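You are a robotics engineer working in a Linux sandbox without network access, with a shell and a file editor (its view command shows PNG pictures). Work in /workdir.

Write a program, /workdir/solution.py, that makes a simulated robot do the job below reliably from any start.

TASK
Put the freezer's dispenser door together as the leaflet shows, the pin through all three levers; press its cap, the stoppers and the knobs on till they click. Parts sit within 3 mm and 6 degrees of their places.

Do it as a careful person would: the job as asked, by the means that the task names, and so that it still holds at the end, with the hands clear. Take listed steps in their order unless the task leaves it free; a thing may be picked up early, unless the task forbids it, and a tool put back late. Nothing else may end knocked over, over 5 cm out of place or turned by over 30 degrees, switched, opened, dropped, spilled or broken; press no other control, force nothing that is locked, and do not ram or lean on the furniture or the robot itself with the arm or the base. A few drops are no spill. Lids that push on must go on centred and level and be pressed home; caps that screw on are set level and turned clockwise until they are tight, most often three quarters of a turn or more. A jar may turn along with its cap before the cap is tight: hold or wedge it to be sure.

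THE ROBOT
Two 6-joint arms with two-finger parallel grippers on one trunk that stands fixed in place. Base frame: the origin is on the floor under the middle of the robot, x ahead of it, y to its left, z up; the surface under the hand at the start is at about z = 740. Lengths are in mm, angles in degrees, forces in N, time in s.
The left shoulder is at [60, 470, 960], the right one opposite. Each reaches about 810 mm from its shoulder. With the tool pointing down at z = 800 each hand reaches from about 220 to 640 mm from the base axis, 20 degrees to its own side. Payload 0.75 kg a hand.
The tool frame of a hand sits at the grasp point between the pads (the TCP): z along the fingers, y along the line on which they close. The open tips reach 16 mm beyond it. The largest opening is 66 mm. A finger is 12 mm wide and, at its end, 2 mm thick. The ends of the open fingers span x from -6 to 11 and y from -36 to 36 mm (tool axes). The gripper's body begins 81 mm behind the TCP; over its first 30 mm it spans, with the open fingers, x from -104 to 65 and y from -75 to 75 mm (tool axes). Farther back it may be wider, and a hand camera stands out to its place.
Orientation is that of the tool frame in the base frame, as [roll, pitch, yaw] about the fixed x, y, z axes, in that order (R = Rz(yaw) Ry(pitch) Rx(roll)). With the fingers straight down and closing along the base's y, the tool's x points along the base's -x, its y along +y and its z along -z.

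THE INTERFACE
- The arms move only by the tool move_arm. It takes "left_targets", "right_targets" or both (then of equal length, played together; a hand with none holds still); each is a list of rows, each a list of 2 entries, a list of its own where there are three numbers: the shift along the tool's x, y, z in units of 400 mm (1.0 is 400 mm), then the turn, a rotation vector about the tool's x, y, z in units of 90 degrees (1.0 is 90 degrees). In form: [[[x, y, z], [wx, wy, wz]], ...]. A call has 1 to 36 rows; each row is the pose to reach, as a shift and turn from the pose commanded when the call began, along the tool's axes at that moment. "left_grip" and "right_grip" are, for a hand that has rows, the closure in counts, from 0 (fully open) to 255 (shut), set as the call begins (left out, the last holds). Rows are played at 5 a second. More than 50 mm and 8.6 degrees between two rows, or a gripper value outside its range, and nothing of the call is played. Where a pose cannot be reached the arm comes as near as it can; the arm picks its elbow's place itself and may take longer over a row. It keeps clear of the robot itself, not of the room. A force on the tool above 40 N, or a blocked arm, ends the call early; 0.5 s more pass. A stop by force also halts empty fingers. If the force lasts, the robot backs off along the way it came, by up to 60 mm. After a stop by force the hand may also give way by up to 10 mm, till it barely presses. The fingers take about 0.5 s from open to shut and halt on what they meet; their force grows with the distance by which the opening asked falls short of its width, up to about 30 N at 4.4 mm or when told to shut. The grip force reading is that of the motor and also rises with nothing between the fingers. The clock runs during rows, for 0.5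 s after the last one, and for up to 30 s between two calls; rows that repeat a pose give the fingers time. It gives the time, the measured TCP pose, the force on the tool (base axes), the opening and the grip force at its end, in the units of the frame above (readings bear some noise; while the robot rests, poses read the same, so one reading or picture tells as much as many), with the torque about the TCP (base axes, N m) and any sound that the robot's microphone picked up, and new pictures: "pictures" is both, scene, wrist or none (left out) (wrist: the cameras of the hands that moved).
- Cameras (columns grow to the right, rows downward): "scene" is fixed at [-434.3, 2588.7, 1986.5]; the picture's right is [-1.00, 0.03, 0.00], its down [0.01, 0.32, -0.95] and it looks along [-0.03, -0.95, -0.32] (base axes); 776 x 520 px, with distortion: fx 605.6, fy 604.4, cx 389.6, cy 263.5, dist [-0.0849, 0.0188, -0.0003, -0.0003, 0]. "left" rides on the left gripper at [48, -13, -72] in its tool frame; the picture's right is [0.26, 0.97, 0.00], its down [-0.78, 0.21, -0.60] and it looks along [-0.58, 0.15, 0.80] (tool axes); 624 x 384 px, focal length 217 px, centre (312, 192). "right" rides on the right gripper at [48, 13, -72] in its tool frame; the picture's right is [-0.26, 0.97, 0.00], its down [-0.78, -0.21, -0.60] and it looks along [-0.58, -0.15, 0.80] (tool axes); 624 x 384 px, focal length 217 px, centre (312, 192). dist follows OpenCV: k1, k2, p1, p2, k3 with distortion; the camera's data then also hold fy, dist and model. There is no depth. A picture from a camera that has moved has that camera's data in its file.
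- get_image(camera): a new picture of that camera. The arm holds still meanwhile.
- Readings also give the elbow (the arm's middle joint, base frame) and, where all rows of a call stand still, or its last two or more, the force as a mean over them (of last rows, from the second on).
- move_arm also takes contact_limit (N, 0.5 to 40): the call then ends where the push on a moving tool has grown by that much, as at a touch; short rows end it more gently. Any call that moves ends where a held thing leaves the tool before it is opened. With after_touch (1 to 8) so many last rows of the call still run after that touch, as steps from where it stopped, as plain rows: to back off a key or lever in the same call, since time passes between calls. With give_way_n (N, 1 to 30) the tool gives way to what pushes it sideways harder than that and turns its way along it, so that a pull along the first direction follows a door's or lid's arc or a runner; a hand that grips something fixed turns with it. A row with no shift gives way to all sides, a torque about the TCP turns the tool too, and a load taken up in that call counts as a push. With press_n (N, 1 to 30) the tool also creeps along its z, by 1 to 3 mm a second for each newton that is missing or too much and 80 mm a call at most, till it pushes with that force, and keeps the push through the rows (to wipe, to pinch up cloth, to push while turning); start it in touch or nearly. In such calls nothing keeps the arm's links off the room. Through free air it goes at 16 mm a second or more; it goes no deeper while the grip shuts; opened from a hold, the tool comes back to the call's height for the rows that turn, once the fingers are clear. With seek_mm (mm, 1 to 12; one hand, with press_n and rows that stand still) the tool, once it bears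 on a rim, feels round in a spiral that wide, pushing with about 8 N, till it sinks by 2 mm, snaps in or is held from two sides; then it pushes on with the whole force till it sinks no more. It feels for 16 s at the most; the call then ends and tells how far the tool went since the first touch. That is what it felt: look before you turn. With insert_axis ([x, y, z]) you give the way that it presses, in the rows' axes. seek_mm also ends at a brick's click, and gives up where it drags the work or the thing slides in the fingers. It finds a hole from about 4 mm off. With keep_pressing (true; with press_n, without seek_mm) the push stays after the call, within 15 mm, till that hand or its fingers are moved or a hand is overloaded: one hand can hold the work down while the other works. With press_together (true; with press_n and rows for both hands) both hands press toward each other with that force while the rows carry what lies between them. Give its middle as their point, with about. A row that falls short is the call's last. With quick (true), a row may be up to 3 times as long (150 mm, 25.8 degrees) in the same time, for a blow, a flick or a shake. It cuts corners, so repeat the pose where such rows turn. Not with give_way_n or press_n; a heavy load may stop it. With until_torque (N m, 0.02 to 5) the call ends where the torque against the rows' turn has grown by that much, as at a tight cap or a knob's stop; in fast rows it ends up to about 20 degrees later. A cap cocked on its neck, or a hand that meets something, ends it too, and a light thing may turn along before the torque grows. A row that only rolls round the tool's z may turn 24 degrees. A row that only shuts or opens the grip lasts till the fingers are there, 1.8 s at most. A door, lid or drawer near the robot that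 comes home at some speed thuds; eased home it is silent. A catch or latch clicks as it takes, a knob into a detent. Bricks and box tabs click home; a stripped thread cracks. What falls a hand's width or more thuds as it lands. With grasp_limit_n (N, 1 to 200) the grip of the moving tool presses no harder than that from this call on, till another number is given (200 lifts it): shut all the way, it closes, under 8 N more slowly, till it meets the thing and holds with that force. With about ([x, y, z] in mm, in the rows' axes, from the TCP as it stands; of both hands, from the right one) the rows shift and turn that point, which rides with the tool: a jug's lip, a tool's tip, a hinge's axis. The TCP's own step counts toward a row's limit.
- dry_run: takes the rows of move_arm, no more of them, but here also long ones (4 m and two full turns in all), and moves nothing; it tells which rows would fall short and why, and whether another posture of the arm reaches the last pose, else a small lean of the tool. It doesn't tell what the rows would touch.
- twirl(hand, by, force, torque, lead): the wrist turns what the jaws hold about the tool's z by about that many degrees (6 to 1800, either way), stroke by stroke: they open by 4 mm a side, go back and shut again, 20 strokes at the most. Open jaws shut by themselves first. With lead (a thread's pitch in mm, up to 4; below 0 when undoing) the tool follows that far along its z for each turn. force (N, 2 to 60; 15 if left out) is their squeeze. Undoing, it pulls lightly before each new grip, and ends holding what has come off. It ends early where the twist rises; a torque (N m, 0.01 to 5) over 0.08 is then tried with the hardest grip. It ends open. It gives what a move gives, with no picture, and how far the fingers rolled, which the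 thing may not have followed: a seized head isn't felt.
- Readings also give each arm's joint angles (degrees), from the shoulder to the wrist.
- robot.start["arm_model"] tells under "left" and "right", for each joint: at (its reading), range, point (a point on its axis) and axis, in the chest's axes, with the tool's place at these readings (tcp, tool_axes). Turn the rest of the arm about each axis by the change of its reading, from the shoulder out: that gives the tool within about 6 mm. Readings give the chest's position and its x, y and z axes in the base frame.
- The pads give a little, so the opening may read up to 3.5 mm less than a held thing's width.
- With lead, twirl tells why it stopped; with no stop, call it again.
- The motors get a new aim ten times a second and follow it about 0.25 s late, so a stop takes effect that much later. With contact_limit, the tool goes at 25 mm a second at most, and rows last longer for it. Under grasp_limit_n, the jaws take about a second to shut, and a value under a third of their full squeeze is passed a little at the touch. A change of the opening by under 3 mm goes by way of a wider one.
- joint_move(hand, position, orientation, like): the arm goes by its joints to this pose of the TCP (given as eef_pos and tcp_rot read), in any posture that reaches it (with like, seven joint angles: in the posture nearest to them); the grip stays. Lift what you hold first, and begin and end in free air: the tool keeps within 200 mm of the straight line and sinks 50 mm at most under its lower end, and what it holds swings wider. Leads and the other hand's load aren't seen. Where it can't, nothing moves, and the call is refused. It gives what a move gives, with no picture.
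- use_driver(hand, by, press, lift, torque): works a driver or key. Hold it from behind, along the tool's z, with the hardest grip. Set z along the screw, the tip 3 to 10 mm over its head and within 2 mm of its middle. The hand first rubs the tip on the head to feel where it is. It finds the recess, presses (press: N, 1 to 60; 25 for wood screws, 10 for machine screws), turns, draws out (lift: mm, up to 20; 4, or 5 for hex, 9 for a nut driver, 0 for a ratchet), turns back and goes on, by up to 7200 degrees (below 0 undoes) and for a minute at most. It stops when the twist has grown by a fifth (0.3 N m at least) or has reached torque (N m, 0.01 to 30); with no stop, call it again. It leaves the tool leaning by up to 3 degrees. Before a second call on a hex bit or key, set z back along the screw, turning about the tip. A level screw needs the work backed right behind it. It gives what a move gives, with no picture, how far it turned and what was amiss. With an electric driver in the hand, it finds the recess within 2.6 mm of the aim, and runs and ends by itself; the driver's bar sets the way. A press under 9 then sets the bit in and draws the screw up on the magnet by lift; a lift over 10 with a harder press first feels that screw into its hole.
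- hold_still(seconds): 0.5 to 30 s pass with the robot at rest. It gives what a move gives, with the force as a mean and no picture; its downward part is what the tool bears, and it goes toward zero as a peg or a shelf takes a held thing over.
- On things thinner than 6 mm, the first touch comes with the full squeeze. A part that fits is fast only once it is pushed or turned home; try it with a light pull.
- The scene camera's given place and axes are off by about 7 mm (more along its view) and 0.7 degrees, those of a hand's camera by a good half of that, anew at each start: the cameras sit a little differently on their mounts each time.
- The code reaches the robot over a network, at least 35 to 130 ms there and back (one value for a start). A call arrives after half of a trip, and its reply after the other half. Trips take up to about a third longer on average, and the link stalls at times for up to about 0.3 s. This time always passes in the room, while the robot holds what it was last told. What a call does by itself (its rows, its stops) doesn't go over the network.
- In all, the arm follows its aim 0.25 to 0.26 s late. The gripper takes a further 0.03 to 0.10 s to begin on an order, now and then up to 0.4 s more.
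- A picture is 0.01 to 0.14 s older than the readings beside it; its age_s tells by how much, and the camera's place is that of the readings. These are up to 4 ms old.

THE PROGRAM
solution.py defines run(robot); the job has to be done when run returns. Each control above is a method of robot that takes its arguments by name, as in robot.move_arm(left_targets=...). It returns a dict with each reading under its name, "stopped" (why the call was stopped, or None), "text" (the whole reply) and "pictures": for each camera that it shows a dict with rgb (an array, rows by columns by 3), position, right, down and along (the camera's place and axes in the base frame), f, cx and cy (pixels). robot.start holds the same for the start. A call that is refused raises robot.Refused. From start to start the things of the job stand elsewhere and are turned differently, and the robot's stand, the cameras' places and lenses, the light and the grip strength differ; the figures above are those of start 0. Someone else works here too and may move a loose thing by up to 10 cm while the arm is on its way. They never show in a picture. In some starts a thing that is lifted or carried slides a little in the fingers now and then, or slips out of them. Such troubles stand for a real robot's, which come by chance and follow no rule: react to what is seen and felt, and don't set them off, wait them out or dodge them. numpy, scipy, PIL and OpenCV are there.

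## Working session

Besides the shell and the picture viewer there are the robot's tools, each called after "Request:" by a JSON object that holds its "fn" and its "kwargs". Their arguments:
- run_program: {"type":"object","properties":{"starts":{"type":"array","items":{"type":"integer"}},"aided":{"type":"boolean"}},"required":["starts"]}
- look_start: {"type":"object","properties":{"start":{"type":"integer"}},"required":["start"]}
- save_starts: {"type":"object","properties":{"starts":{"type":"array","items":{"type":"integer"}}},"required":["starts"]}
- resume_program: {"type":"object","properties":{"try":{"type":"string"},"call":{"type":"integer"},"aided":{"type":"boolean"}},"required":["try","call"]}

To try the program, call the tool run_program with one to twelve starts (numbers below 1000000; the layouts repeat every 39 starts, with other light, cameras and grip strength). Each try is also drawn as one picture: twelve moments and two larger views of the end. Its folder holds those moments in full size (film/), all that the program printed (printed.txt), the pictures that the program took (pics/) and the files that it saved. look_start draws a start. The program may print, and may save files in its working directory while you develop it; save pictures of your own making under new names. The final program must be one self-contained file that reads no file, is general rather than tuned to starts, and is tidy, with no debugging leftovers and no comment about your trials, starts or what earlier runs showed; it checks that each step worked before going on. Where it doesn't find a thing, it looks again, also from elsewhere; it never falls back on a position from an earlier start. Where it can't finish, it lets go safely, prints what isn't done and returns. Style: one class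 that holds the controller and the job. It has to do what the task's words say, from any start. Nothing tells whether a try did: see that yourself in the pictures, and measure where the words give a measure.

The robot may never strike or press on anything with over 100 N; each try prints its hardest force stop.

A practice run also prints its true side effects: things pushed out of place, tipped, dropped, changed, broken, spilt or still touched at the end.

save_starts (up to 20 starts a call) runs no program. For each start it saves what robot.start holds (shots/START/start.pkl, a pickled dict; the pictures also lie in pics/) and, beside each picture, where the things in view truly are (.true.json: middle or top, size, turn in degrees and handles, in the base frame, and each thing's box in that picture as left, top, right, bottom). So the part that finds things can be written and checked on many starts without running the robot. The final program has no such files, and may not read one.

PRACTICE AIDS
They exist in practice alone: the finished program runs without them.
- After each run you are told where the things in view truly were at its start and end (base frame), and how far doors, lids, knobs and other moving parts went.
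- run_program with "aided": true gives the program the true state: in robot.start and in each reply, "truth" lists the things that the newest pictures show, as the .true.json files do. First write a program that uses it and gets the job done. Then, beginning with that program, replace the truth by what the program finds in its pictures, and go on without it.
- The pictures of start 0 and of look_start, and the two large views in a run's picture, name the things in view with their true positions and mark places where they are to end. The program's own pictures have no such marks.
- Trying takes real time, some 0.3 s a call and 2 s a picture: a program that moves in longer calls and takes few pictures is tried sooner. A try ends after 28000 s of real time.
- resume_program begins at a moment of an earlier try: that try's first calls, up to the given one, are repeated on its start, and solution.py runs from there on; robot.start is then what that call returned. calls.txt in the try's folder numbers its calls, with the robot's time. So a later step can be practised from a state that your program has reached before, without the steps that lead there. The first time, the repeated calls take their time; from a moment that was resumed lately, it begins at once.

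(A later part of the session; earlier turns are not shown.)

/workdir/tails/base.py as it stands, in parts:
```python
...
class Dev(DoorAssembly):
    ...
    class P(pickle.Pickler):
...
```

```bash
cd /workdir && grep -n "STROKE\|SWEEP\|RECOVER\|PLAN\|RELAY\|GRIP" runs/030_start182/notes.txt | cut -c1-170 | head -100; grep -v "^$" runs/030_start182/texts.txt | grep -i "stop\|heard\|block" | cut -c1-160 | head -30
```

```text
72:[53] STROKE [ 0. 52.  0.] 9 15.07
73:[53] PLAN steel left 15.73 [606.1 238.8] tilt 50.11 lean 0.07 head -74.63 gap 25 [-9.2 33.3 28.9]
75:[60] GRIP 7.2 [-1.1  1.6  1.  -0.5 -0.3 -0.1] [-1.1, 0.7, 1.0] [-10.6  44.6  80.6 -63.7  45.8 107.2]
77:[62] RELAY [663.3 112.2 739.6] up 1.0
81:[71] PLAN steel left 15.33 [663.3 112.2] tilt 50.0 lean 0.0 head -48.0 gap 25 [-23.1  25.6  28.9]
83:[79] GRIP 7.4 [-1.2  0.4 -0.4 -0.2 -0.4 -0. ] [9.3, -4.0, 1.1] [-28.   53.9  61.2 -43.5  18.8  56.9]
87:[101] RELAY [593.7 173.1 739.6] up 1.0
91:[113] RECOVER
197:[145] STROKE [ 0. 52.  0.] 9 20.86
198:[145] PLAN steel left 21.42 [596.1 174.6] tilt 49.74 lean 0.05 head -96.31 gap 25 [ 3.7 34.1 29.1]
200:[157] GRIP 10.9 [ 0.9 -0.1  1.1  0.2  0.1 -0.1] [-9.7, 2.6, 2.2] [-15.4  56.6  56.3 -52.9  65.6 103.4]
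202:[159] RELAY [773.5 357.9 739.6] up 1.0
207:[166] PLAN steel left 21.01 [773.5 357.9] tilt 50.0 lean 0.0 head 0.0 gap 25 [-34.5  -0.   28.9]
210:[169] RECOVER
319:[201] PLAN steel left 12.34 [804.6 354.6] tilt 50.09 lean 0.04 head -8.59 gap 25 [-34.1   5.1  28.9]
321:[212] GRIP 24.0 [-14.9   0.2  -9.7  -0.1  -1.   -0.1] [-8.8, 2.2, -0.3] [-10.7  66.   34.1   2.   25.2   0.2]
322:[213] RECOVER
430:[245] STROKE [ 0. 52.  0.] 9 20.95
431:[245] PLAN steel left 21.76 [354.4 223.6] tilt 50.08 lean -0.09 head 76.37 gap 25 [ -8.2 -33.5  28.9]
433:[255] GRIP 7.3 [ 0.1 -0.4 -0.6 -0.   0.2 -0.1] [1.3, -2.4, 0.2] [ -57.9   42.2   85.2   35.1   88.2 -144.1]
437:[274] RELAY [593.7 173.1 739.6] up 1.0
441:[283] RECOVER
553:[315] PLAN white left 1.18 [673.7 283.6] tilt 30.0 lean -0.03 head -16.01 gap 25 [-21.6   6.2  39. ]
555:[323] GRIP 22.5 [-0.8  0.2  0.4  0.  -0.1 -0.1] [-6.0, 1.5, 0.7] [-18.4  47.8  64.6   2.7  34.1  -1.9]
580:[352] PLAN steel left 12.72 [805.8 354.6] tilt 60.04 lean 0.02 head -1.51 gap 25 [-39.    1.   22.5]
582:[362] GRIP 11.3 [-0.9  1.4  0.2 -0.4 -0.3  0. ] [-1.9, 1.9, 2.0] [-12.8  67.8  42.8  44.5   9.  -46.5]
584:[364] RELAY [617.7 514.9 739.6] up 1.0
588:[373] STROKE [ 0. 52.  0.] 9 24.82
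589:[373] PLAN steel left 25.06 [594.8 173. ] tilt 39.79 lean 0.26 head -49.05 gap 25 [-19.   21.7  34.6]
591:[380] GRIP 7.3 [-0.9 -0.6 -0.6 -0.  -0.3 -0.4] [-4.6, 0.5, 3.1] [-25.7  38.5  86.4 -40.5  19.   58.8]
593:[382] RELAY [689.7 202.9 739.6] up 1.0
597:[391] PLAN steel left 24.82 [689.7 202.9] tilt 40.0 lean 0.0 head -24.0 gap 25 [-26.4  11.8  34.5]
599:[397] GRIP 11.0 [-0.  -0.1  0.2  0.1  0.1 -0.5] [-8.9, 4.2, 0.6] [-24.9  50.9  62.1   2.1  23.5  -0.5]
601:[399] RELAY [759.3 496.2 739.6] up 1.0
605:[408] PLAN steel left 24.82 [759.3 496.2] tilt 40.0 lean 0.0 head -0.0 gap 25 [-28.9   0.   34.5]
607:[415] GRIP 11.1 [-0.1 -1.1  0.3  0.3  0.   0. ] [-4.7, 0.3, 1.8] [ 0.8 54.5 54.9 -1.4 27.1  4.6]
611:[431] RELAY [639.3 280.2 739.6] up 1.0
615:[444] RECOVER
707:[476] STROKE [ 0. 52.  0.] 9 24.68
708:[476] PLAN steel left 24.83 [377.6 408.8] tilt 55.14 lean -0.04 head 93.33 gap 25 [  2.  -36.9  25.7]
710:[486] GRIP 10.6 [-0.6 -0.7  0.4  0.1  0.1  0.2] [-2.0, 2.1, 3.9] [-36.9  34.4 106.9  41.7  78.9  30.4]
712:[490] RECOVER
831:[522] STROKE [ 0. 52.  0.] 9 26.83
832:[522] PLAN steel left 27.47 [621.2 516.3] tilt 50.03 lean 0.21 head -73.05 gap 25 [-10.2  33.   28.9]
834:[530] GRIP 7.4 [-0.5  1.  -0.6 -0.   0.2 -0.2] [2.7, 0.4, -0.7] [ 20.1  51.9  65.3 -51.3  71.5 114. ]
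838:[546] RELAY [665.7 442.9 739.6] up 1.0
842:[561] RECOVER
948:[593] STROKE [ 0. 52.  0.] 9 30.1
949:[593] PLAN steel left 30.37 [640.1 281.3] tilt 39.97 lean 0.18 head -1.42 gap 25 [-28.9   0.6  34.5]
951:[602] GRIP 10.9 [ 0.1  0.7 -0.4 -0.2  0.  -0. ] [-5.4, 2.3, 1.1] [-24.8  38.6  86.   41.9  19.2 -55.1]
955:[615] SWEEP [-0.4  0.2  0.2]
956:[616] SWEEP [-0.4  0.3  0.8]
957:[617] SWEEP [-0.3  0.   0.8]
958:[618] SWEEP [-1.5 -0.9  0.1]
959:[620] RELAY [617.7 221.1 739.6] up 1.0
963:[629] PLAN red left 7.98 [597.9  60.9] tilt 30.0 lean 0.0 head -72.0 gap 6.0 [-7.  21.4 39. ]
965:[632] STROKE [-26. -45.   0.] 12 7.46
966:[632] PLAN steel left 16.46 [617.7 221.1] tilt 10.0 lean 0.0 head -24.0 gap 25 [-7.1  3.2 44.3]
968:[638] GRIP 11.1 [-0.4  0.1  0.7  0.  -0.3  0. ] [-9.8, 4.8, 0.3] [-25.5  57.4  49.2   1.4  59.5   0.5]
970:[640] RELAY [371.  -52.1 739.6] up 1.0
976:[649] PLAN steel right 8.1 [371.  -52.1] tilt 40.0 lean 0.0 head 16.0 gap 25 [-27.8  -8.   34.5]
978:[656] GRIP 11.2 [-0.9  0.8  1.3 -0.1  0.2  0.3] [-2.1, -4.3, 2.2] [ 64.4  34.1 100.6 -62.7  33.8 102.5]
982:[668] SWEEP [0.5 0.3 1.3]
983:[669] SWEEP [ 0.5  1.3 -0.5]
984:[670] SWEEP [ 0.2 -0.3  1.6]
985:[671] SWEEP [ 0.5  0.9 -0.5]
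986:[673] RELAY [ 659.  -484.1  739.6] up 1.0
990:[681] PLAN cream right 6.1 [ 611.2 -136.6] tilt 40.01 lean 0.03 head 89.23 gap 8.86 [ -0.4 -28.9  34.5]
992:[684] STROKE [ 33.5 -58.    0. ] 26 14.29
993:[684] PLAN steel right 16.03 [ 659.  -484.1] tilt 50.0 lean 0.0 head -40.0 gap 25 [-26.4  22.2  28.9]
995:[694] GRIP 10.3 [ 1.   0.3  0.6  0.1  0.  -0.2] [-1.6, -0.7, 2.4] [ 10.5  42.5  84.7 -69.7  40.  104.8]
999:[708] SWEEP [-1.2  1.4 -1.3]
1000:[709] SWEEP [-0.5  0.  -0.6]
1001:[710] SWEEP [-0.1  0.3  0. ]
1002:[711] SWEEP [0.3 0.  0.6]
1003:[712] SWEEP [ 0.2 -0.1  0.6]
1004:[714] RELAY [ 635.  -267.9  739.6] up 1.0
1007:[723] PLAN pink right 10.1 [671.7 -85.7] tilt 39.99 lean 0.03 head 25.14 gap 9.46 [ 0.  0. 45.]
1009:[726] PLAN blue right 0.37 [409.3  58.2] tilt 20.05 lean -0.08 head 55.96 gap 25 [ -8.7 -12.8  42.3]
1011:[735] GRIP 22.7 [-0.6  0.1  0.8  0.  -0.3 -0. ] [-2.0, -3.5, 1.7] [56.  53.3 51.4 -0.3 55.3  2.6]
1030:[766] PLAN white right 2.57 [418.5 137. ] tilt 40.03 lean -0.05 head 56.0 gap 25 [-16.2 -24.   34.5]
1032:[777] GRIP 22.7 [-0.4  0.   1.  -0.1 -0.5  0.1] [2.4, 4.1, 4.9] [59.5 58.8 47.5 -4.8 33.8  9.2]
1054:[810] PLAN red left 3.49 [ 346.  -120.6] tilt 29.96 lean 0.08 head -63.98 gap 25 [-9.9 20.2 39. ]
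1056:[817] GRIP 16.5 [-0.5  0.5  0.5 -0.2 -0.   0.1] [-2.5, 5.1, 0.9] [-65.6  55.6  57.9   2.4  32.9  -0.7]
1079:[841] PLAN red left 18.95 [599.6  60.3] tilt 29.96 lean 0.09 head -71.98 gap 6.36 [-7.  21.4 39. ]
1081:[851] RECOVER
1169:[885] PLAN red left 21.16 [599.   61.5] tilt 60.03 lean -0.02 head -80.0 gap 7.11 [-6.8 38.4 22.5]
1171:[889] PLAN red left 24.58 [599.4  58.4] tilt 60.0 lean 0.14 head -80.04 gap 5.1 [-6.8 38.4 22.5]
1173:[894] GRIP 15.9 [ 0.2 -0.1  0.8 -0.2  0.1  0.1] [-7.7, 3.9, 3.7] [-26.5  65.   54.2 -73.9  42.8 104.4]
1175:[896] RELAY [364.   8. 740.] up 1.0
1180:[906] PLAN red right 2.07 [364.   8.] tilt 0.0 lean 0.0 head 56.0 gap 25 [-0. -0. 45.]
1182:[914] GRIP 16.4 [ 0.4  0.3  1.1  0.1  0.1 -0.3] [-2.6, -3.0, 3.4] [56.6 56.6 50.4  0.  73.1  2.8]
1199:[931] PLAN steel right 0.91 [ 637.6 -272. ] tilt 20.08 lean -0.05 head -47.43 gap 25 [-10.4  11.4  42.3]
1201:[941] GRIP 10.9 [-0.1  0.6 -1.3 -0.3  0.   0.2] [12.8, 6.7, -0.3] [ 23.9  60.3  44.8 -20.1  69.7  80.4]
1227:[972] PLAN steel left 9.0 [667.2 440.9] tilt 10.11 lean 0.08 head -0.37 gap 25 [-7.9 -0.  44.3]
1229:[986] GRIP 10.9 [-0.2 -0.6 -0.9  0.1  0.  -0.3] [6.7, -0.7, 0.4] [-4.5 55.4 52.9  2.2 58.  -4.1]
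1231:[988] RELAY [365.5  18.1 739.6] up 1.0
1235:[996] PLAN steel right 0.21 [365.5  18.1] tilt 10.0 lean 0.0 head 120.0 gap 25 [ 3.9 -6.8 44.3]
1237:[1006] GRIP 10.9 [-1.  -1.1  0.7  0.2 -0.2 -0. ] [0.1, -1.7, 2.3] [ 54.9  56.2  51.7  10.2  68.  -65.7]
1260:[1031] PLAN steel left 33.87 [542.4 130.4] tilt 7.67 lean -5.93 head 13.85 gap 4.55 [-5.1  3.1 44.6]
[100] TEXT stops so far: 1, the hardest at 40 N
[100] TEXT stopped in row 5 (left hand): the force on the tool passed its limit at 40 N (the readings are from after the stop); the commanded pose is now the me
[101] TEXT stops so far: 1, the hardest at 40 N
[102] TEXT stops so far: 1, the hardest at 40 N
[104] TEXT stops so far: 1, the hardest at 40 N
[105] TEXT stops so far: 1, the hardest at 40 N
[106] TEXT stops so far: 1, the hardest at 40 N
[107] TEXT stops so far: 1, the hardest at 40 N
[108] TEXT stops so far: 1, the hardest at 40 N
[109] TEXT stops so far: 1, the hardest at 40 N
[110] TEXT stops so far: 1, the hardest at 40 N
[111] TEXT stops so far: 1, the hardest at 40 N
[112] TEXT stops so far: 1, the hardest at 40 N
[113] TEXT stops so far: 1, the hardest at 40 N
[114] TEXT stops so far: 1, the hardest at 40 N
[115] TEXT stops so far: 1, the hardest at 40 N
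[116] TEXT stops so far: 1, the hardest at 40 N
[117] TEXT stops so far: 1, the hardest at 40 N
[119] TEXT stops so far: 1, the hardest at 40 N
[121] TEXT stops so far: 1, the hardest at 40 N
[123] TEXT stops so far: 1, the hardest at 40 N
[125] TEXT stops so far: 1, the hardest at 40 N
[127] TEXT stops so far: 1, the hardest at 40 N
[129] TEXT stops so far: 1, the hardest at 40 N
[131] TEXT stops so far: 1, the hardest at 40 N
[132] TEXT stops so far: 1, the hardest at 40 N
[134] TEXT stops so far: 1, the hardest at 40 N
[136] TEXT stops so far: 1, the hardest at 40 N
[138] TEXT stops so far: 1, the hardest at 40 N
[140] TEXT stops so far: 1, the hardest at 40 N
```

View /workdir/runs/030_start182/film.png

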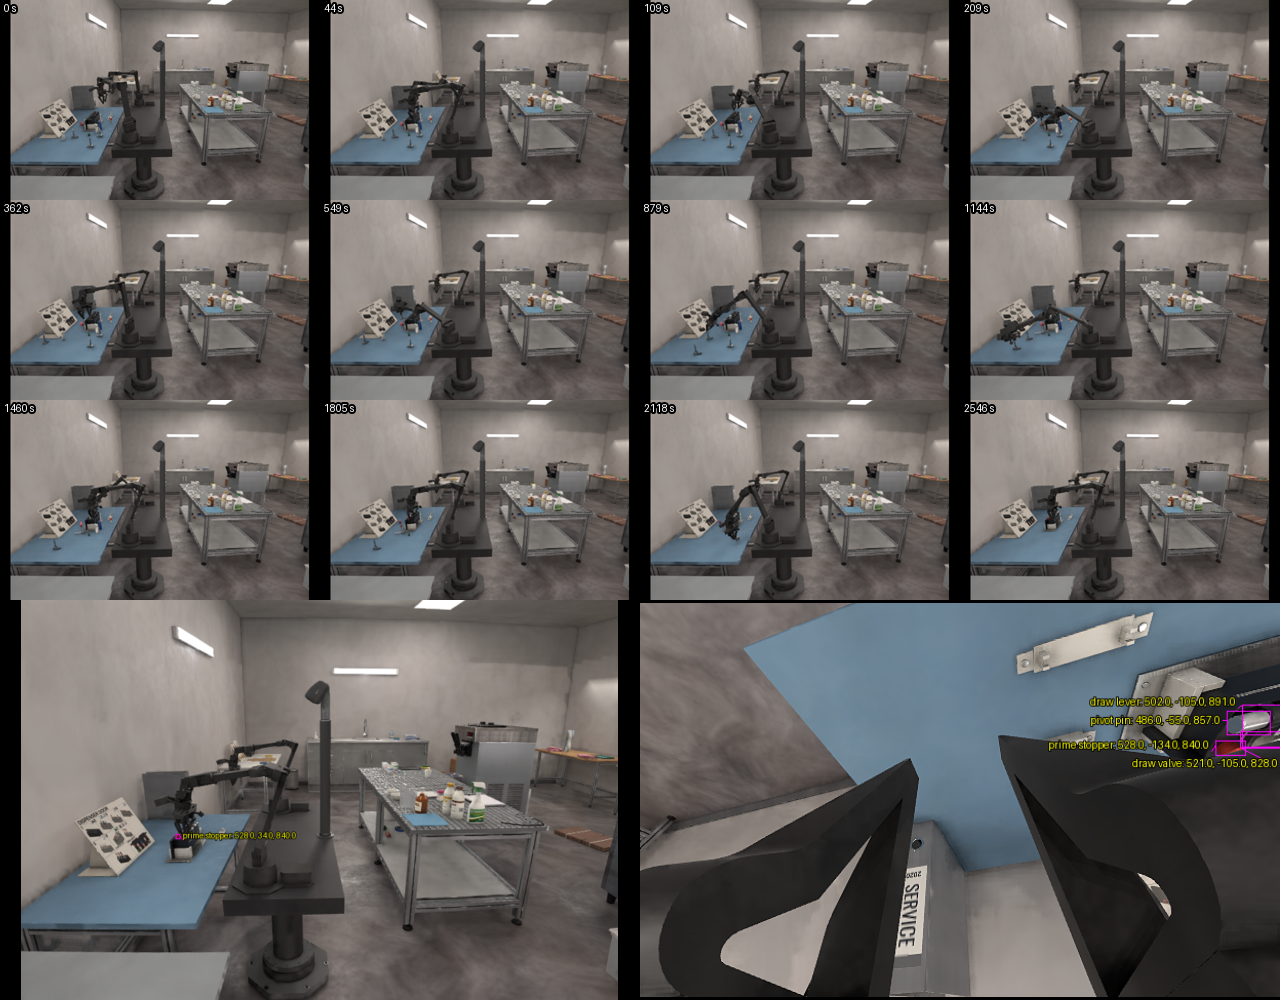

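```bash
cd /workdir && export OMP_NUM_THREADS=1 && cat > stall.py <<'EOF'
import pickle,glob,sys,numpy as np
np.set_printoptions(suppress=True,linewidth=200,precision=1)
for d in sorted(glob.glob('runs/028_*')+glob.glob('runs/030_*')):
    try: L=pickle.load(open(d+'/log.pkl','rb'))
    except Exception as e: print(d,e); continue
    st=int(d.split('start')[1]); out=[]
    for h in ('left','right'):
        M=[m for m in L['moves'] if m['hand']==h and not np.any(m['force'])]
        Q=np.array([m['q'] for m in M]); P=np.array([m['path'][-1] for m in M])
        ex=Q[:,1]-0.2*(Q[:,2]-30)
        k=ex.argmax(); bad=[(m['n'],m['q'][:3].round(1).tolist(),round(m['path'][-1][1],1)) for m in M if m['path'][-1][1]-m['q'][1]>1.0 and m['q'][1]>60]
        out.append('%s max %.1f at %s want %.1f bad %d'%(h[0],ex[k],Q[k,:3],(P[:,1]-0.2*(P[:,2]-30)).max(),len(bad)))
        if bad and st in (182,175): out.append('\n    '+str(bad[::2])+'\n')
    print(st,st%39,*out,'off2',L['errors'][[1,13]])
    del L
EOF
python stall.py
```

```text
136 19 l max 63.1 at [-37.3  65.1  40.1] want 62.7 bad 0 r max 62.5 at [29.7 63.8 36.4] want 63.1 bad 0 off2 [-0.4  0.1]
137 20 l max 62.7 at [-39.7  64.6  39.4] want 62.7 bad 0 r max 59.5 at [16.1 63.5 50.2] want 59.4 bad 0 off2 [-0.1  0.2]
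138 21 l max 65.8 at [-36.8  64.7  24.6] want 66.0 bad 0 r max 59.9 at [30.8 63.5 48.1] want 59.7 bad 0 off2 [-0.1 -0.2]
139 22 l max 63.9 at [-40.3  65.   35.6] want 64.0 bad 0 r max 52.8 at [61.1 51.9 25.5] want 52.3 bad 0 off2 [0.  0.1]
140 23 l max 55.8 at [-50.6  56.3  32.3] want 56.5 bad 0 r max 66.7 at [40.  65.3 23.1] want 66.9 bad 0 off2 [-0.1 -0.3]
141 24 l max 51.5 at [-53.6  51.5  30.2] want 51.8 bad 0 r max 49.2 at [64.3 53.  49.4] want 49.2 bad 0 off2 [ 0.2 -0.1]
142 25 l max 56.5 at [-57.   56.8  31.9] want 57.4 bad 0 r max 69.7 at [32.2 67.9 21.1] want 70.7 bad 0 off2 [-0.3  0.3]
143 26 l max 66.7 at [-32.8  66.6  29.4] want 70.1 bad 11 r max 67.7 at [65.2 68.3 32.7] want 67.9 bad 0 off2 [ 0.2 -0.1]
144 27 l max 63.4 at [-65.7  66.4  45. ] want 63.0 bad 0 r max 68.8 at [32.3 67.4 22.9] want 68.4 bad 0 off2 [ 0.1 -0.2]
146 29 l max 64.3 at [-25.6  67.1  43.6] want 64.4 bad 0 r max 62.4 at [32.1 64.3 39.3] want 62.2 bad 0 off2 [-0.1  0.3]
147 30 l max 68.4 at [-72.9  66.6  21. ] want 67.0 bad 0 r max 64.8 at [34.1 65.7 34.7] want 64.5 bad 0 off2 [ 0.3 -0. ]
148 31 l max 57.0 at [-64.5  57.5  32.3] want 56.8 bad 0 r max 59.0 at [39.1 61.8 44. ] want 59.0 bad 0 off2 [ 0.2 -0.1]
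149 32 l max 62.2 at [-31.2  66.4  50.9] want 61.9 bad 0 r max 66.2 at [31.7 65.4 25.7] want 66.4 bad 0 off2 [ 0.1 -0.2]
150 33 l max 57.5 at [-34.8  61.7  50.7] want 56.9 bad 0 r max 63.0 at [33.  64.4 36.9] want 62.3 bad 0 off2 [-0.2 -0.2]
175 19 l max 64.1 at [-37.5  65.8  38.6] want 63.6 bad 0 r max 66.9 at [28.6 68.4 37.4] want 66.8 bad 0 off2 [-0.5  0.1]
182 26 l max 67.1 at [-43.   66.6  27.1] want 69.4 bad 26 
    [(94, [-33.1, 66.7, 31.9], np.float64(67.7)), (101, [-33.1, 67.1, 32.4], np.float64(69.2)), (210, [-10.6, 66.2, 34.1], np.float64(67.4)), (268, [-32.8, 66.3, 30.5], np.float64(68.2)), (270, [-32.8, 66.2, 29.3], np.float64(68.2)), (272, [-32.8, 66.5, 30.7], np.float64(68.2)), (422, [-43.0, 65.9, 27.1], np.float64(67.1)), (425, [-43.0, 65.6, 25.3], np.float64(67.1)), (430, [-43.0, 66.5, 27.4], np.float64(68.6)), (540, [-32.8, 66.8, 33.0], np.float64(67.9)), (542, [-32.8, 66.8, 32.2], np.float64(67.9)), (847, [-33.2, 66.6, 30.8], np.float64(68.9)), (849, [-33.1, 66.4, 31.1], np.float64(68.9))]
 r max 66.6 at [34.8 67.4 34.3] want 66.8 bad 0 off2 [ 0.  -0.1]
```

```bash
cd /workdir && cp -r src src_bak10 && cp tails/base.py tails/base_old.py && cat src/b_shape.py src/d_see.py; grep -n "note(\|fitted\|dbg\|NAMES" src/*.py | cut -c1-120
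```

```text
# ---------------------------------------------------------------- shapes

MANTLE, RIM = -2, 2


def new_shape():
    """A shape is a set of edge samples, for finding it in pictures, and of solids (boxes and rods)."""
    return Record(edges=np.zeros((0, 14)), boxes=[], rods=[])


def add_edge(shape, points, tangent, normal, arc=0.7, fillet=0, crease=False, dark=False, weight=1):
    """An edge shows where the sight line grazes it within arc (a cosine) of its normal; a crease shows from in
    front too. A dark edge is darker inside than outside. An arc of MANTLE marks points on a turned body's axis,
    one of RIM a hole's rim."""
    columns = [np.broadcast_to(v, (len(points), 3)) for v in (points, tangent, normal)]
    columns += [np.broadcast_to(v, len(points)) for v in (arc, fillet, crease, dark, weight)]
    shape.edges = np.vstack([shape.edges, np.column_stack(columns)])


def spaced(a, b, gap):
    count = max(2, int(norm(np.subtract(b, a)) / gap))
    return a + np.outer((np.arange(count) + 0.5) / count, np.subtract(b, a))


def add_line(shape, a, b, normal, gap=3, **kind):
    add_edge(shape, spaced(a, b, gap), unit(np.subtract(b, a)), unit(normal), **kind)


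def add_ring(shape, centre, axis, radius, slope, span=(0, 360), **kind):
    """A round edge; slope is its normal as (outward, along the axis)."""
    count = int(np.clip(3 * radius, 12, 36) * (span[1] - span[0]) / 360)
    angles = np.radians(span[0] + (span[1] - span[0]) * (np.arange(count) + 0.5) / count)
    out = np.outer(np.cos(angles), EYE[axis - 2]) + np.outer(np.sin(angles), EYE[axis - 1])
    add_edge(shape, centre + out * radius, np.cross(EYE[axis], out), unit(out * slope[0] + EYE[axis] * slope[1]), **kind)


def add_lathe(shape, profile, centre=(0, 0, 0), axis=2, gap=1.5):
    """A turned body; the profile lists (radius, height) from the bottom's rim to the top's."""
    corners = np.array([(0, profile[0][1]), *profile, (0, profile[-1][1])], float)
    ways = unit(np.diff(corners, axis=0))
    normals, along = ways[:, ::-1] * (1, -1), EYE[axis]
    for k in range(1, len(corners) - 1):
        (r0, h0), (r1, h1) = corners[k], corners[k + 1]
        if h1 - h0 > 2.5:
            r, h = spaced(corners[k], corners[k + 1], gap).T
            for sign in (1, -1):
                add_edge(shape, centre + np.outer(h, along), sign * along, along * (r0 - r1) / (h1 - h0), MANTLE, r)
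        if h1 > h0:
            shape.rods.append((np.array(centre, float), axis, min(r0, r1), h0 - 0.36, h1 + 0.36))
        if normals[k - 1] @ ways[k] < -0.02:
            slope = unit(normals[k - 1] + normals[k])
            arc = slope @ normals[k]
            add_ring(shape, centre + along * h0, axis, r0, slope, arc=arc, crease=arc < 0.8, weight=min(1, r0 / 7))


def add_box(shape, a, b, without=(), fillet=0, gap=3, **kind):
    """A box between two corners; without names the faces, as (axis, sign), whose edges are left out."""
    low, high = np.minimum(a, b).astype(float), np.maximum(a, b).astype(float)
    shape.boxes.append((low, high, fillet))
    for k, u, v in itertools.product(range(3), (-1, 1), (-1, 1)):
        i, j = (k + 1) % 3, (k + 2) % 3
        if (i, u) not in without and (j, v) not in without:
            normal = EYE[i] * u + EYE[j] * v
            start = np.where(normal > 0, high - fillet, low + fillet)
            add_line(shape, start, np.where(EYE[k] > 0, high - fillet, start), normal, gap, fillet=fillet, **kind)


def outline(shape, eye):
    """Where the edges are as seen from the eye, their outward normals, which of them show and which are dark."""
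    points, tangent, normal = shape.edges[:, :3], shape.edges[:, 3:6], shape.edges[:, 6:9]
    arc, radius, crease, dark = shape.edges[:, 9:13].T
    sight = eye - points
    across = sight - tangent * (sight * tangent).sum(1)[:, None]
    distance, across = norm(across) + 1e-9, unit(across)
    mantle, plain = arc == MANTLE, np.abs(arc) <= 1
    out = np.cross(tangent, across)
    out[plain] *= np.sign((out * normal).sum(1))[plain, None]
    back = np.clip((radius - mantle * (normal * sight).sum(1)) / distance, -1, 1)[:, None]
    out = out * np.sqrt(1 - back**2) + across * back
    grazed = mantle | ((out * normal).sum(1) > arc)
    faced = (crease > 0) & ~grazed & ((across * normal).sum(1) > 0)
    out[faced & plain] = normal[faced & plain]
    return points + out * radius[:, None], out, grazed | faced, dark * (grazed | ~plain)


def hides(shape, eye, points, shrink):
    """Which of the points lie behind the shape's solids."""
    rays = points - eye
    rays[np.abs(rays) < 1e-6] = 1e-6
    hidden = np.zeros(len(points), bool)
    for low, high, fillet in shape.boxes:
        inset = shrink + 0.35 * fillet
        a, b = (low + inset - eye) / rays, (high - inset - eye) / rays
        hidden |= np.minimum(a, b).max(1).clip(0) < np.maximum(a, b).min(1).clip(max=1)
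    for centre, axis, radius, h0, h1 in shape.rods:
        origin, flat = eye - centre, 1 - EYE[axis]
        square, dot = rays**2 @ flat, rays @ (origin * flat)
        root = np.sqrt(np.maximum(dot**2 - square * (origin**2 @ flat - (radius - shrink)**2), 0))
        a, b = (h0 + shrink - origin[axis]) / rays[:, axis], (h1 - shrink - origin[axis]) / rays[:, axis]
        hidden |= (np.maximum((-dot - root) / square, np.minimum(a, b)).clip(0)
                   < np.minimum((-dot + root) / square, np.maximum(a, b)).clip(max=1))
    return hidden


def clearance(shape, points):
    """The distance of each point from the shape's solids; below 0 inside."""
    gaps = [np.abs(points - (low + high) / 2) - (high - low) / 2 for low, high, _ in shape.boxes]
    for centre, axis, radius, h0, h1 in shape.rods:
        local = points - centre
        gaps.append(np.column_stack([norm(local * (1 - EYE[axis])) - radius,
                                     np.abs(local[:, axis] - (h0 + h1) / 2) - (h1 - h0) / 2]))
    return np.min([norm(gap.clip(0)) + gap.max(1).clip(max=0) for gap in gaps], axis=0)


# ---------------------------------------------------------------- pictures

def new_view(picture, camera, fingers=()):
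    """A picture made ready for edge fitting, with the camera's pose and the hulls of the fingers, in its frame."""
    image = cv2.GaussianBlur(picture["rgb"].astype(np.float32), (0, 0), 0.7)
    view = Record(image=image, camera=camera, f=picture["f"], centre=np.array([picture["cx"], picture["cy"]]) - 0.5,
                  fingers=[ConvexHull(hull).equations for hull in fingers], field=None)
    mask = np.zeros(image.shape[:2], np.uint8)
    for hull in fingers:
        corners = project(view, np.maximum(hull, (-np.inf, -np.inf, 2)))
        cv2.fillConvexPoly(mask, cv2.convexHull(corners.round().astype(np.int32)), 1)
    view.mask = cv2.dilate(mask, np.ones((7, 7), np.uint8)) > 0
    return view


def project(view, points):
    """The pixels of points given in the camera's frame."""
    return points[..., :2] / np.maximum(points[..., 2:], 1e-3) * view.f + view.centre


def uncovered(view, points):
    """Which of the points, given in the camera's frame, are in the picture and not behind the fingers."""
    column, row = project(view, points).clip(-1, 9999).round().astype(int).T
    height, width = view.mask.shape
    inside = (column > 2) & (column < width - 3) & (row > 2) & (row < height - 3) & (points[:, 2] > 15)
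    masked = view.mask[row * inside, column * inside]
    close = np.flatnonzero(masked & (points[:, 2] < 100))
    masked[close] = False
    for planes in view.fingers:
        slopes = points[close] @ planes[:, :3].T + 1e-9
        crossings = -planes[:, 3] / slopes
        masked[close] |= np.where(slopes < 0, crossings, 0).max(1) < np.where(slopes > 0, crossings, 1).min(1).clip(max=1)
    return inside & ~masked


def sample(view, pixels):
    return cv2.remap(view.image, pixels.astype(np.float32), None, cv2.INTER_CUBIC, borderMode=cv2.BORDER_REPLICATE)


def behind(things, eye, points):
    """Which of the points are hidden from the eye by one of the things."""
    hidden, rays = np.zeros(len(points), bool), unit(points - eye)
    for thing in things:
        near = np.flatnonzero(norm(np.cross(rays, apply(thing.pose, thing.middle) - eye)) < norm(thing.half))
        if len(near):
            back = inv(thing.pose)
            hidden[near] |= hides(thing.shape, apply(back, eye), apply(back, points[near]), -0.5)
    return hidden


def visible(view, shape, T, others=()):
    """The shape's edge samples that show in the view, with how their pixels move under a step() of the shape."""
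    seen = inv(view.camera) @ T
    eye = inv(seen)[:3, 3]
    points, out, shows, dark = outline(shape, eye)
    local = apply(seen, points)
    index = np.flatnonzero(shows & uncovered(view, local))
    index = index[~hides(shape, eye, points[index], 0.35)]
    index = index[~behind(others, view.camera[:3, 3], apply(T, points[index]))]
    local, points = local[index], points[index]
    depth = local[:, 2, None, None]
    shift = view.f / depth * (seen[:2, :3] - local[:, :2, None] / depth * seen[2, :3])
    tangent = np.einsum("nij,nj->ni", shift, shape.edges[index, 3:6])
    normal = unit(tangent)[:, ::-1] * (1, -1)
    normal[np.einsum("ni,nij,nj->n", normal, shift, out[index]) < 0] *= -1
    return Record(index=index, pixel=project(view, local), normal=normal, dark=dark[index],
                  weight=shape.edges[index, 13] * np.minimum(1, norm(tangent)),
                  motion=np.concatenate([shift, np.radians(np.cross(points[:, None], shift))], axis=2))


def edge_strength(across, along, image):
    """Near 1 for a clear edge of the direction asked for, near 0 for none."""
    contrast = np.maximum(norm(across) - 1.5 * norm(along) - 1, 0) / (0.5 * image.mean(-1) + 25)
    return contrast / (contrast + 0.12)


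def match_edges(view, edges, sigma):
    """For each edge sample, how far along its normal the picture's edge lies and how sure that is."""
    reach = int(2.5 * sigma + 1)
    steps = np.arange(-reach - 0.5, reach + 0.6, 0.5)
    pixels = edges.pixel[:, None] + steps[:, None] * edges.normal[:, None]
    dx, dy = ((sample(view, pixels + way) - sample(view, pixels - way)) / 2 for way in np.eye(2))
    nx, ny = edges.normal.T[..., None, None]
    across = dx * nx + dy * ny
    strength = edge_strength(across, dy * nx - dx * ny, sample(view, pixels)) * (across.sum(2) * edges.dark[:, None] >= 0)
    size = norm(across)
    before, here, after = size[:, :-2], size[:, 1:-1], size[:, 2:]
    miss = steps[1:-1] + (0.25 * (before - after) / np.minimum(before - 2 * here + after, -1e-6)).clip(-0.5, 0.5)
    weight = strength[:, 1:-1] * (here >= before) * (here > after) * np.exp(-miss**2 / (2 * sigma**2))
    total = weight.sum(1)
    return (weight * miss).sum(1) / (total + 1e-9), total / (total + 0.25)


def refine(views, shape, T, guess, prior, others=(), sigmas=(2.5, 2, 1.5, 1.2, 1, 0.8, 0.7, 0.7)):
    """Moves the pose T until the shape's edges lie on those of the views; prior is what is known about the guess."""
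    for sigma in sigmas:
        information, pull, found, total = np.zeros((6, 6)), np.zeros(6), 0.0, 0.0
        for view in views:
            edges = visible(view, shape, T, others)
            if len(edges.index):
                miss, sure = match_edges(view, edges, sigma)
                rows = np.einsum("ni,nij->nj", edges.normal, edges.motion)
                weight = sure * edges.weight / 2
                information += rows.T @ (rows * weight[:, None])
                pull += rows.T @ (weight * miss)
                found, total = found + sure @ edges.weight, total + edges.weight.sum()
        T = T @ step(np.linalg.solve(information + prior, pull + prior @ offset(inv(T) @ guess)))
    moved = offset(inv(guess) @ T)
    return Record(pose=T, information=information, score=found / (total + 5), seen=total, surprise=moved @ prior @ moved)


def edge_field(view):
    """Blurred edge strength for sixteen directions of the step from dark to light, for rough searches."""
    if view.field is None:
        view.field = np.zeros((16, *view.mask.shape), np.uint8)
        dy, dx = np.gradient(view.image, axis=(0, 1))
        for k, angle in enumerate(np.radians(np.arange(8) * 22.5)):
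            cos, sin = float(np.cos(angle)), float(np.sin(angle))
            across = dx * cos + dy * sin
            strength, rising = 255 * edge_strength(across, dy * cos - dx * sin, view.image), across.sum(2) > 0
            for layer, sided in ((k, rising), (k + 8, ~rising)):
                view.field[layer] = cv2.GaussianBlur(cv2.dilate(strength * sided, np.ones((3, 3))), (0, 0), 1.5)
    return view.field


def locate(views, shape, guess, spread, others=(), tries=4):
    """The pose near the guess (spread: covariance, or six deviations) in which the shape best fits the views."""
    covariance = np.diag(np.square(spread, dtype=float)) if np.ndim(spread) == 1 else spread
    prior, root = np.linalg.inv(covariance), np.linalg.cholesky(covariance)
    random, starts = np.random.default_rng(0), []

    def merit(about, steps):
        total, weights = np.zeros(len(steps)), 1e-9
        for view in views:
            edges = visible(view, shape, about, others)
            some = slice(None, None, len(edges.index) // 160 + 1)
            field = edge_field(view)
            column, row = (edges.pixel[some, :, None] + edges.motion[some] @ steps.T).round().astype(int).swapaxes(0, 1)
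            at = row.clip(0, field.shape[1] - 1), column.clip(0, field.shape[2] - 1)
            way = np.round(bearing(edges.normal[some].T) / 22.5).astype(int)[:, None]
            values = np.maximum(field[(way % 16, *at)], field[((way + 8) % 16, *at)] * (edges.dark[some, None] == 0))
            total, weights = total + edges.weight[some] @ values / 255, weights + edges.weight[some].sum()
        return total / weights

    if tries:
        steps = 1.3 * random.standard_normal((4000, 6)) @ root.T
        for share in (0.4, 0.2, 0.1):
            best = steps[np.argsort(-merit(guess, steps))[:60]]
            steps = np.vstack([best, best.repeat(30, 0) + share * random.standard_normal((1800, 6)) @ root.T])
        steps = steps[np.argsort(-merit(guess, steps))]
        while len(steps) and len(starts) < tries:
            starts.append(guess @ step(steps[0]))
            steps = steps[norm(np.linalg.solve(root, (steps - steps[0]).T).T) > 1]
    fits = [refine(views, shape, T, guess, prior, others) for T in [guess] + starts]
    return max(fits, key=lambda fit: fit.score - 0.003 * fit.surprise)


# ---------------------------------------------------------------- colours and the map of the table

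TINTS = dict(table=(0, 0, 0), white=(0.2, -0.14, 0.3), steel=(0.15, -0.09, -0.3), black=(0.16, -0.1, -1.3),
             blue=(-0.3, 0.4, -0.45), green=(-0.38, -0.47, -0.35), red=(1.15, -0.22, -0.4), cream=(0.25, -0.31, 0.3),
             pink=(0.63, 0.03, 0), brown=(0.54, -0.28, -0.67))
AKIN = dict(white=dict(steel=0.5), steel=dict(white=0.8, black=0.8), black=dict(steel=0.5), red=dict(white=0.3))
CELL = 4
GRID = np.moveaxis(np.mgrid[100:1040:CELL, -880:880:CELL, TABLE + CELL:TABLE + 2 * CELL:CELL], 0, -1)[:, :, 0]


def tint(rgb):
    """Red over green, blue over green and brightness, as logarithms; TINTS gives them less those of the table."""
    return np.log(rgb + 8) @ np.array([(1, 0, 1 / 3), (-1, -1, 1 / 3), (0, 1, 1 / 3)], np.float32)


def pixels_of(view, points, others=()):
    """Which of the points show in the view, and their rows and columns."""
    local = apply(inv(view.camera), points)
    index = np.flatnonzero(uncovered(view, local) & (norm(local) < 750))
    index = index[~behind(others, view.camera[:3, 3], points[index])]
    return index, tuple(project(view, local[index]).round().astype(int).T[::-1])


def righted(views, part, others):
    """The part's pose, turned end for end if it is a cap or a knob whose dark hole shows at the other end."""
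    rings = np.array([apply(spin(Z * angle), X * radius) for radius in (1.8, 7.3) for angle in range(0, 360, 45)])
    middle, against = apply(part.pose, part.middle), 0
    for view, sign in itertools.product(views, (-1, 1)) if part.kind is CAP or part.kind is KNOB else ():
        points = apply(part.pose, part.middle + Z * sign * part.half[2] + rings)
        facing = sign * unit(view.camera[:3, 3] - points[0]) @ part.pose[:3, 2]
        index, pixels = pixels_of(view, points, others)
        if facing > 0.3 and len(index) == len(points):
            hole, face = np.median(tint(view.image[pixels])[:, 2].reshape(2, -1), axis=1)
            against += sign * facing * np.clip(face - hole - 0.2, -0.15, 0.3)
    axis = X if abs(part.pose[2, 2]) > 0.9 else Z
    return pose(middle, axis * 180 * (against > 0.07)) @ pose(-middle) @ part.pose


def label_views(views):
    """Names the colour of each pixel in one camera's views; the commonest one before the robot is the table's."""
    before = GRID[45:135:3, 120:-120:3].reshape(-1, 3)
    tints = np.vstack([tint(view.image[pixels_of(view, before)[1]]) for view in views])
    alike = norm(tints[::len(tints) // 200 + 1, None, :2] - tints[:, :2]) < 0.03
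    table = np.median(tints[alike[alike.sum(1).argmax()]], 0)
    for view in views:
        tints = tint(view.image) - table
        view.labels = np.argmin([norm((tints - known) * (1, 1, 0.15)) for known in TINTS.values()], 0).astype(np.uint8)
        bare, light = (view.labels == 0).astype(np.float32), tints[..., 2]
        around = cv2.blur(light * bare, (41, 41)) / (cv2.blur(bare, (41, 41)) + 1e-6)
        view.labels[(bare > 0) & (light < around - 0.2)] = list(TINTS).index("steel")


def votes(views, points, others=()):
    """For each point, the share of the views that show each colour there; near views count more."""
    flat = points.reshape(-1, 3)
    tally = np.zeros((len(flat), len(TINTS)), np.float32)
    for view in views:
        index, pixels = pixels_of(view, flat, others)
        tally[index, view.labels[pixels]] += np.minimum(1.5, 300 / norm(flat[index] - view.camera[:3, 3]))**2
    return (tally / (tally.sum(1, keepdims=True) + 0.1)).reshape(*points.shape[:-1], -1)


def liking(colour):
    """How much each colour of a pixel speaks for a thing of this colour being there."""
    return np.array([{"table": -1, colour: 1, **AKIN.get(colour, {})}.get(name, 0) for name in TINTS], np.float32)


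def pattern(volume, cells, poses, points):
    """The mean of the volume's values over the points, for each of the poses shifted to each of the grid's cells."""
    volume = np.atleast_3d(volume)
    strides = np.array([volume.shape[1] * volume.shape[2], volume.shape[2], 1])
    shifts = [((apply(T, points) / CELL).round().astype(int) - (0, 0, 1)).clip((-999, -999, 0), (999, 999, strides[1] - 1))
              for T in poses]
    return np.array([volume.take((cells @ strides[:2])[:, None] + shift @ strides, mode="clip").mean(1) for shift in shifts])


def patch(*corners):
    """Points all over level rectangles, each given by two corners."""
    return np.array([(x, y, 0) for low, high in zip(corners[::2], corners[1::2])
                     for x in range(low[0], high[0] + 1, 8) for y in range(low[1], high[1] + 1, 12)])


def on_table(cell, T):
    """The pose T, which is given from the table's top, shifted to a cell of the grid."""
    return pose((*GRID[tuple(cell)][:2], TABLE)) @ T


def grown(mask, radius):
    return cv2.dilate(np.uint8(mask), cv2.getStructuringElement(cv2.MORPH_ELLIPSE, (2 * radius // CELL + 1,) * 2)) > 0


def shrunk(mask, radius):
    return ~grown(~mask, radius)


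def blobs(mask):
    """The cells of each connected part of the mask, the largest first."""
    count, labels = cv2.connectedComponents(mask.astype(np.uint8))
    return sorted((np.argwhere(labels == k) for k in range(1, count)), key=len, reverse=True)


def block_over(cells, height):
    """The smallest block that stands over these cells of the grid."""
    middle, size, angle = cv2.minAreaRect(GRID[tuple(cells.T)][:, :2].astype(np.float32))
    half = np.array(size) / 2 + CELL / 2
    return new_thing(block_shape((*-half, 0), (*half, height)), pose((*middle, TABLE), Z * angle))


def covered(things, margin):
    """Which cells of the grid lie within the margin of the things."""
    points, mask = GRID.reshape(-1, 3), np.zeros(GRID.shape[:2], bool)
    for thing in things:
        local = apply(inv(thing.pose), points)
        near = np.flatnonzero((np.abs(local - thing.middle) - thing.half).max(1) < margin)
        mask.flat[near] |= clearance(thing.shape, local[near]) < margin
    return mask
src/e_move.py:247:        self.note('mount', fit.score, arm.mount[:3, 3])
src/f_find.py:49:        self.note('leaflet', scores.max(initial=0))
src/f_find.py:67:        self.dbg = shares[..., 0], taken, top
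src/f_find.py:101:        self.dbg += (taken & ~covered(self.things, 10),)
src/f_find.py:111:        self.note('   cand', NAMES[id(shape)], fit.pose[:3, 3], fit.pose[2, 2], fit.score - 0.002 * fi
src/f_find.py:134:        self.note(' BEST', NAMES[id(shape)], best[0])
src/h_skill.py:10:            self.fitted(views, thing, guess, fit)
src/h_skill.py:95:        self.note('GRIP', arm.opening, offset(inv(T) @ self.tool(arm)), self.reply[arm.hand + '_ft_for
src/h_skill.py:124:            self.note('push', force, missing, self.reply[arm.hand + '_ft_force'], (self.tool(arm) - g
src/h_skill.py:179:            self.note('SWEEP', apply(self.tool(arm), foot) - apply(pose(stroke * share) @ T, foot))
src/h_skill.py:264:        self.note('lined', apply(self.tool(arm), nose) - apply(before(kind.travel), nose))
src/i_job.py:43:            self.note('STROKE', way[0], len(way[1]), cost)
src/i_job.py:90:            self.note('RESULT', task.name, error, task.clicked)
src/j_main.py:23:            self.note('REVIEW', task.name, error)
```

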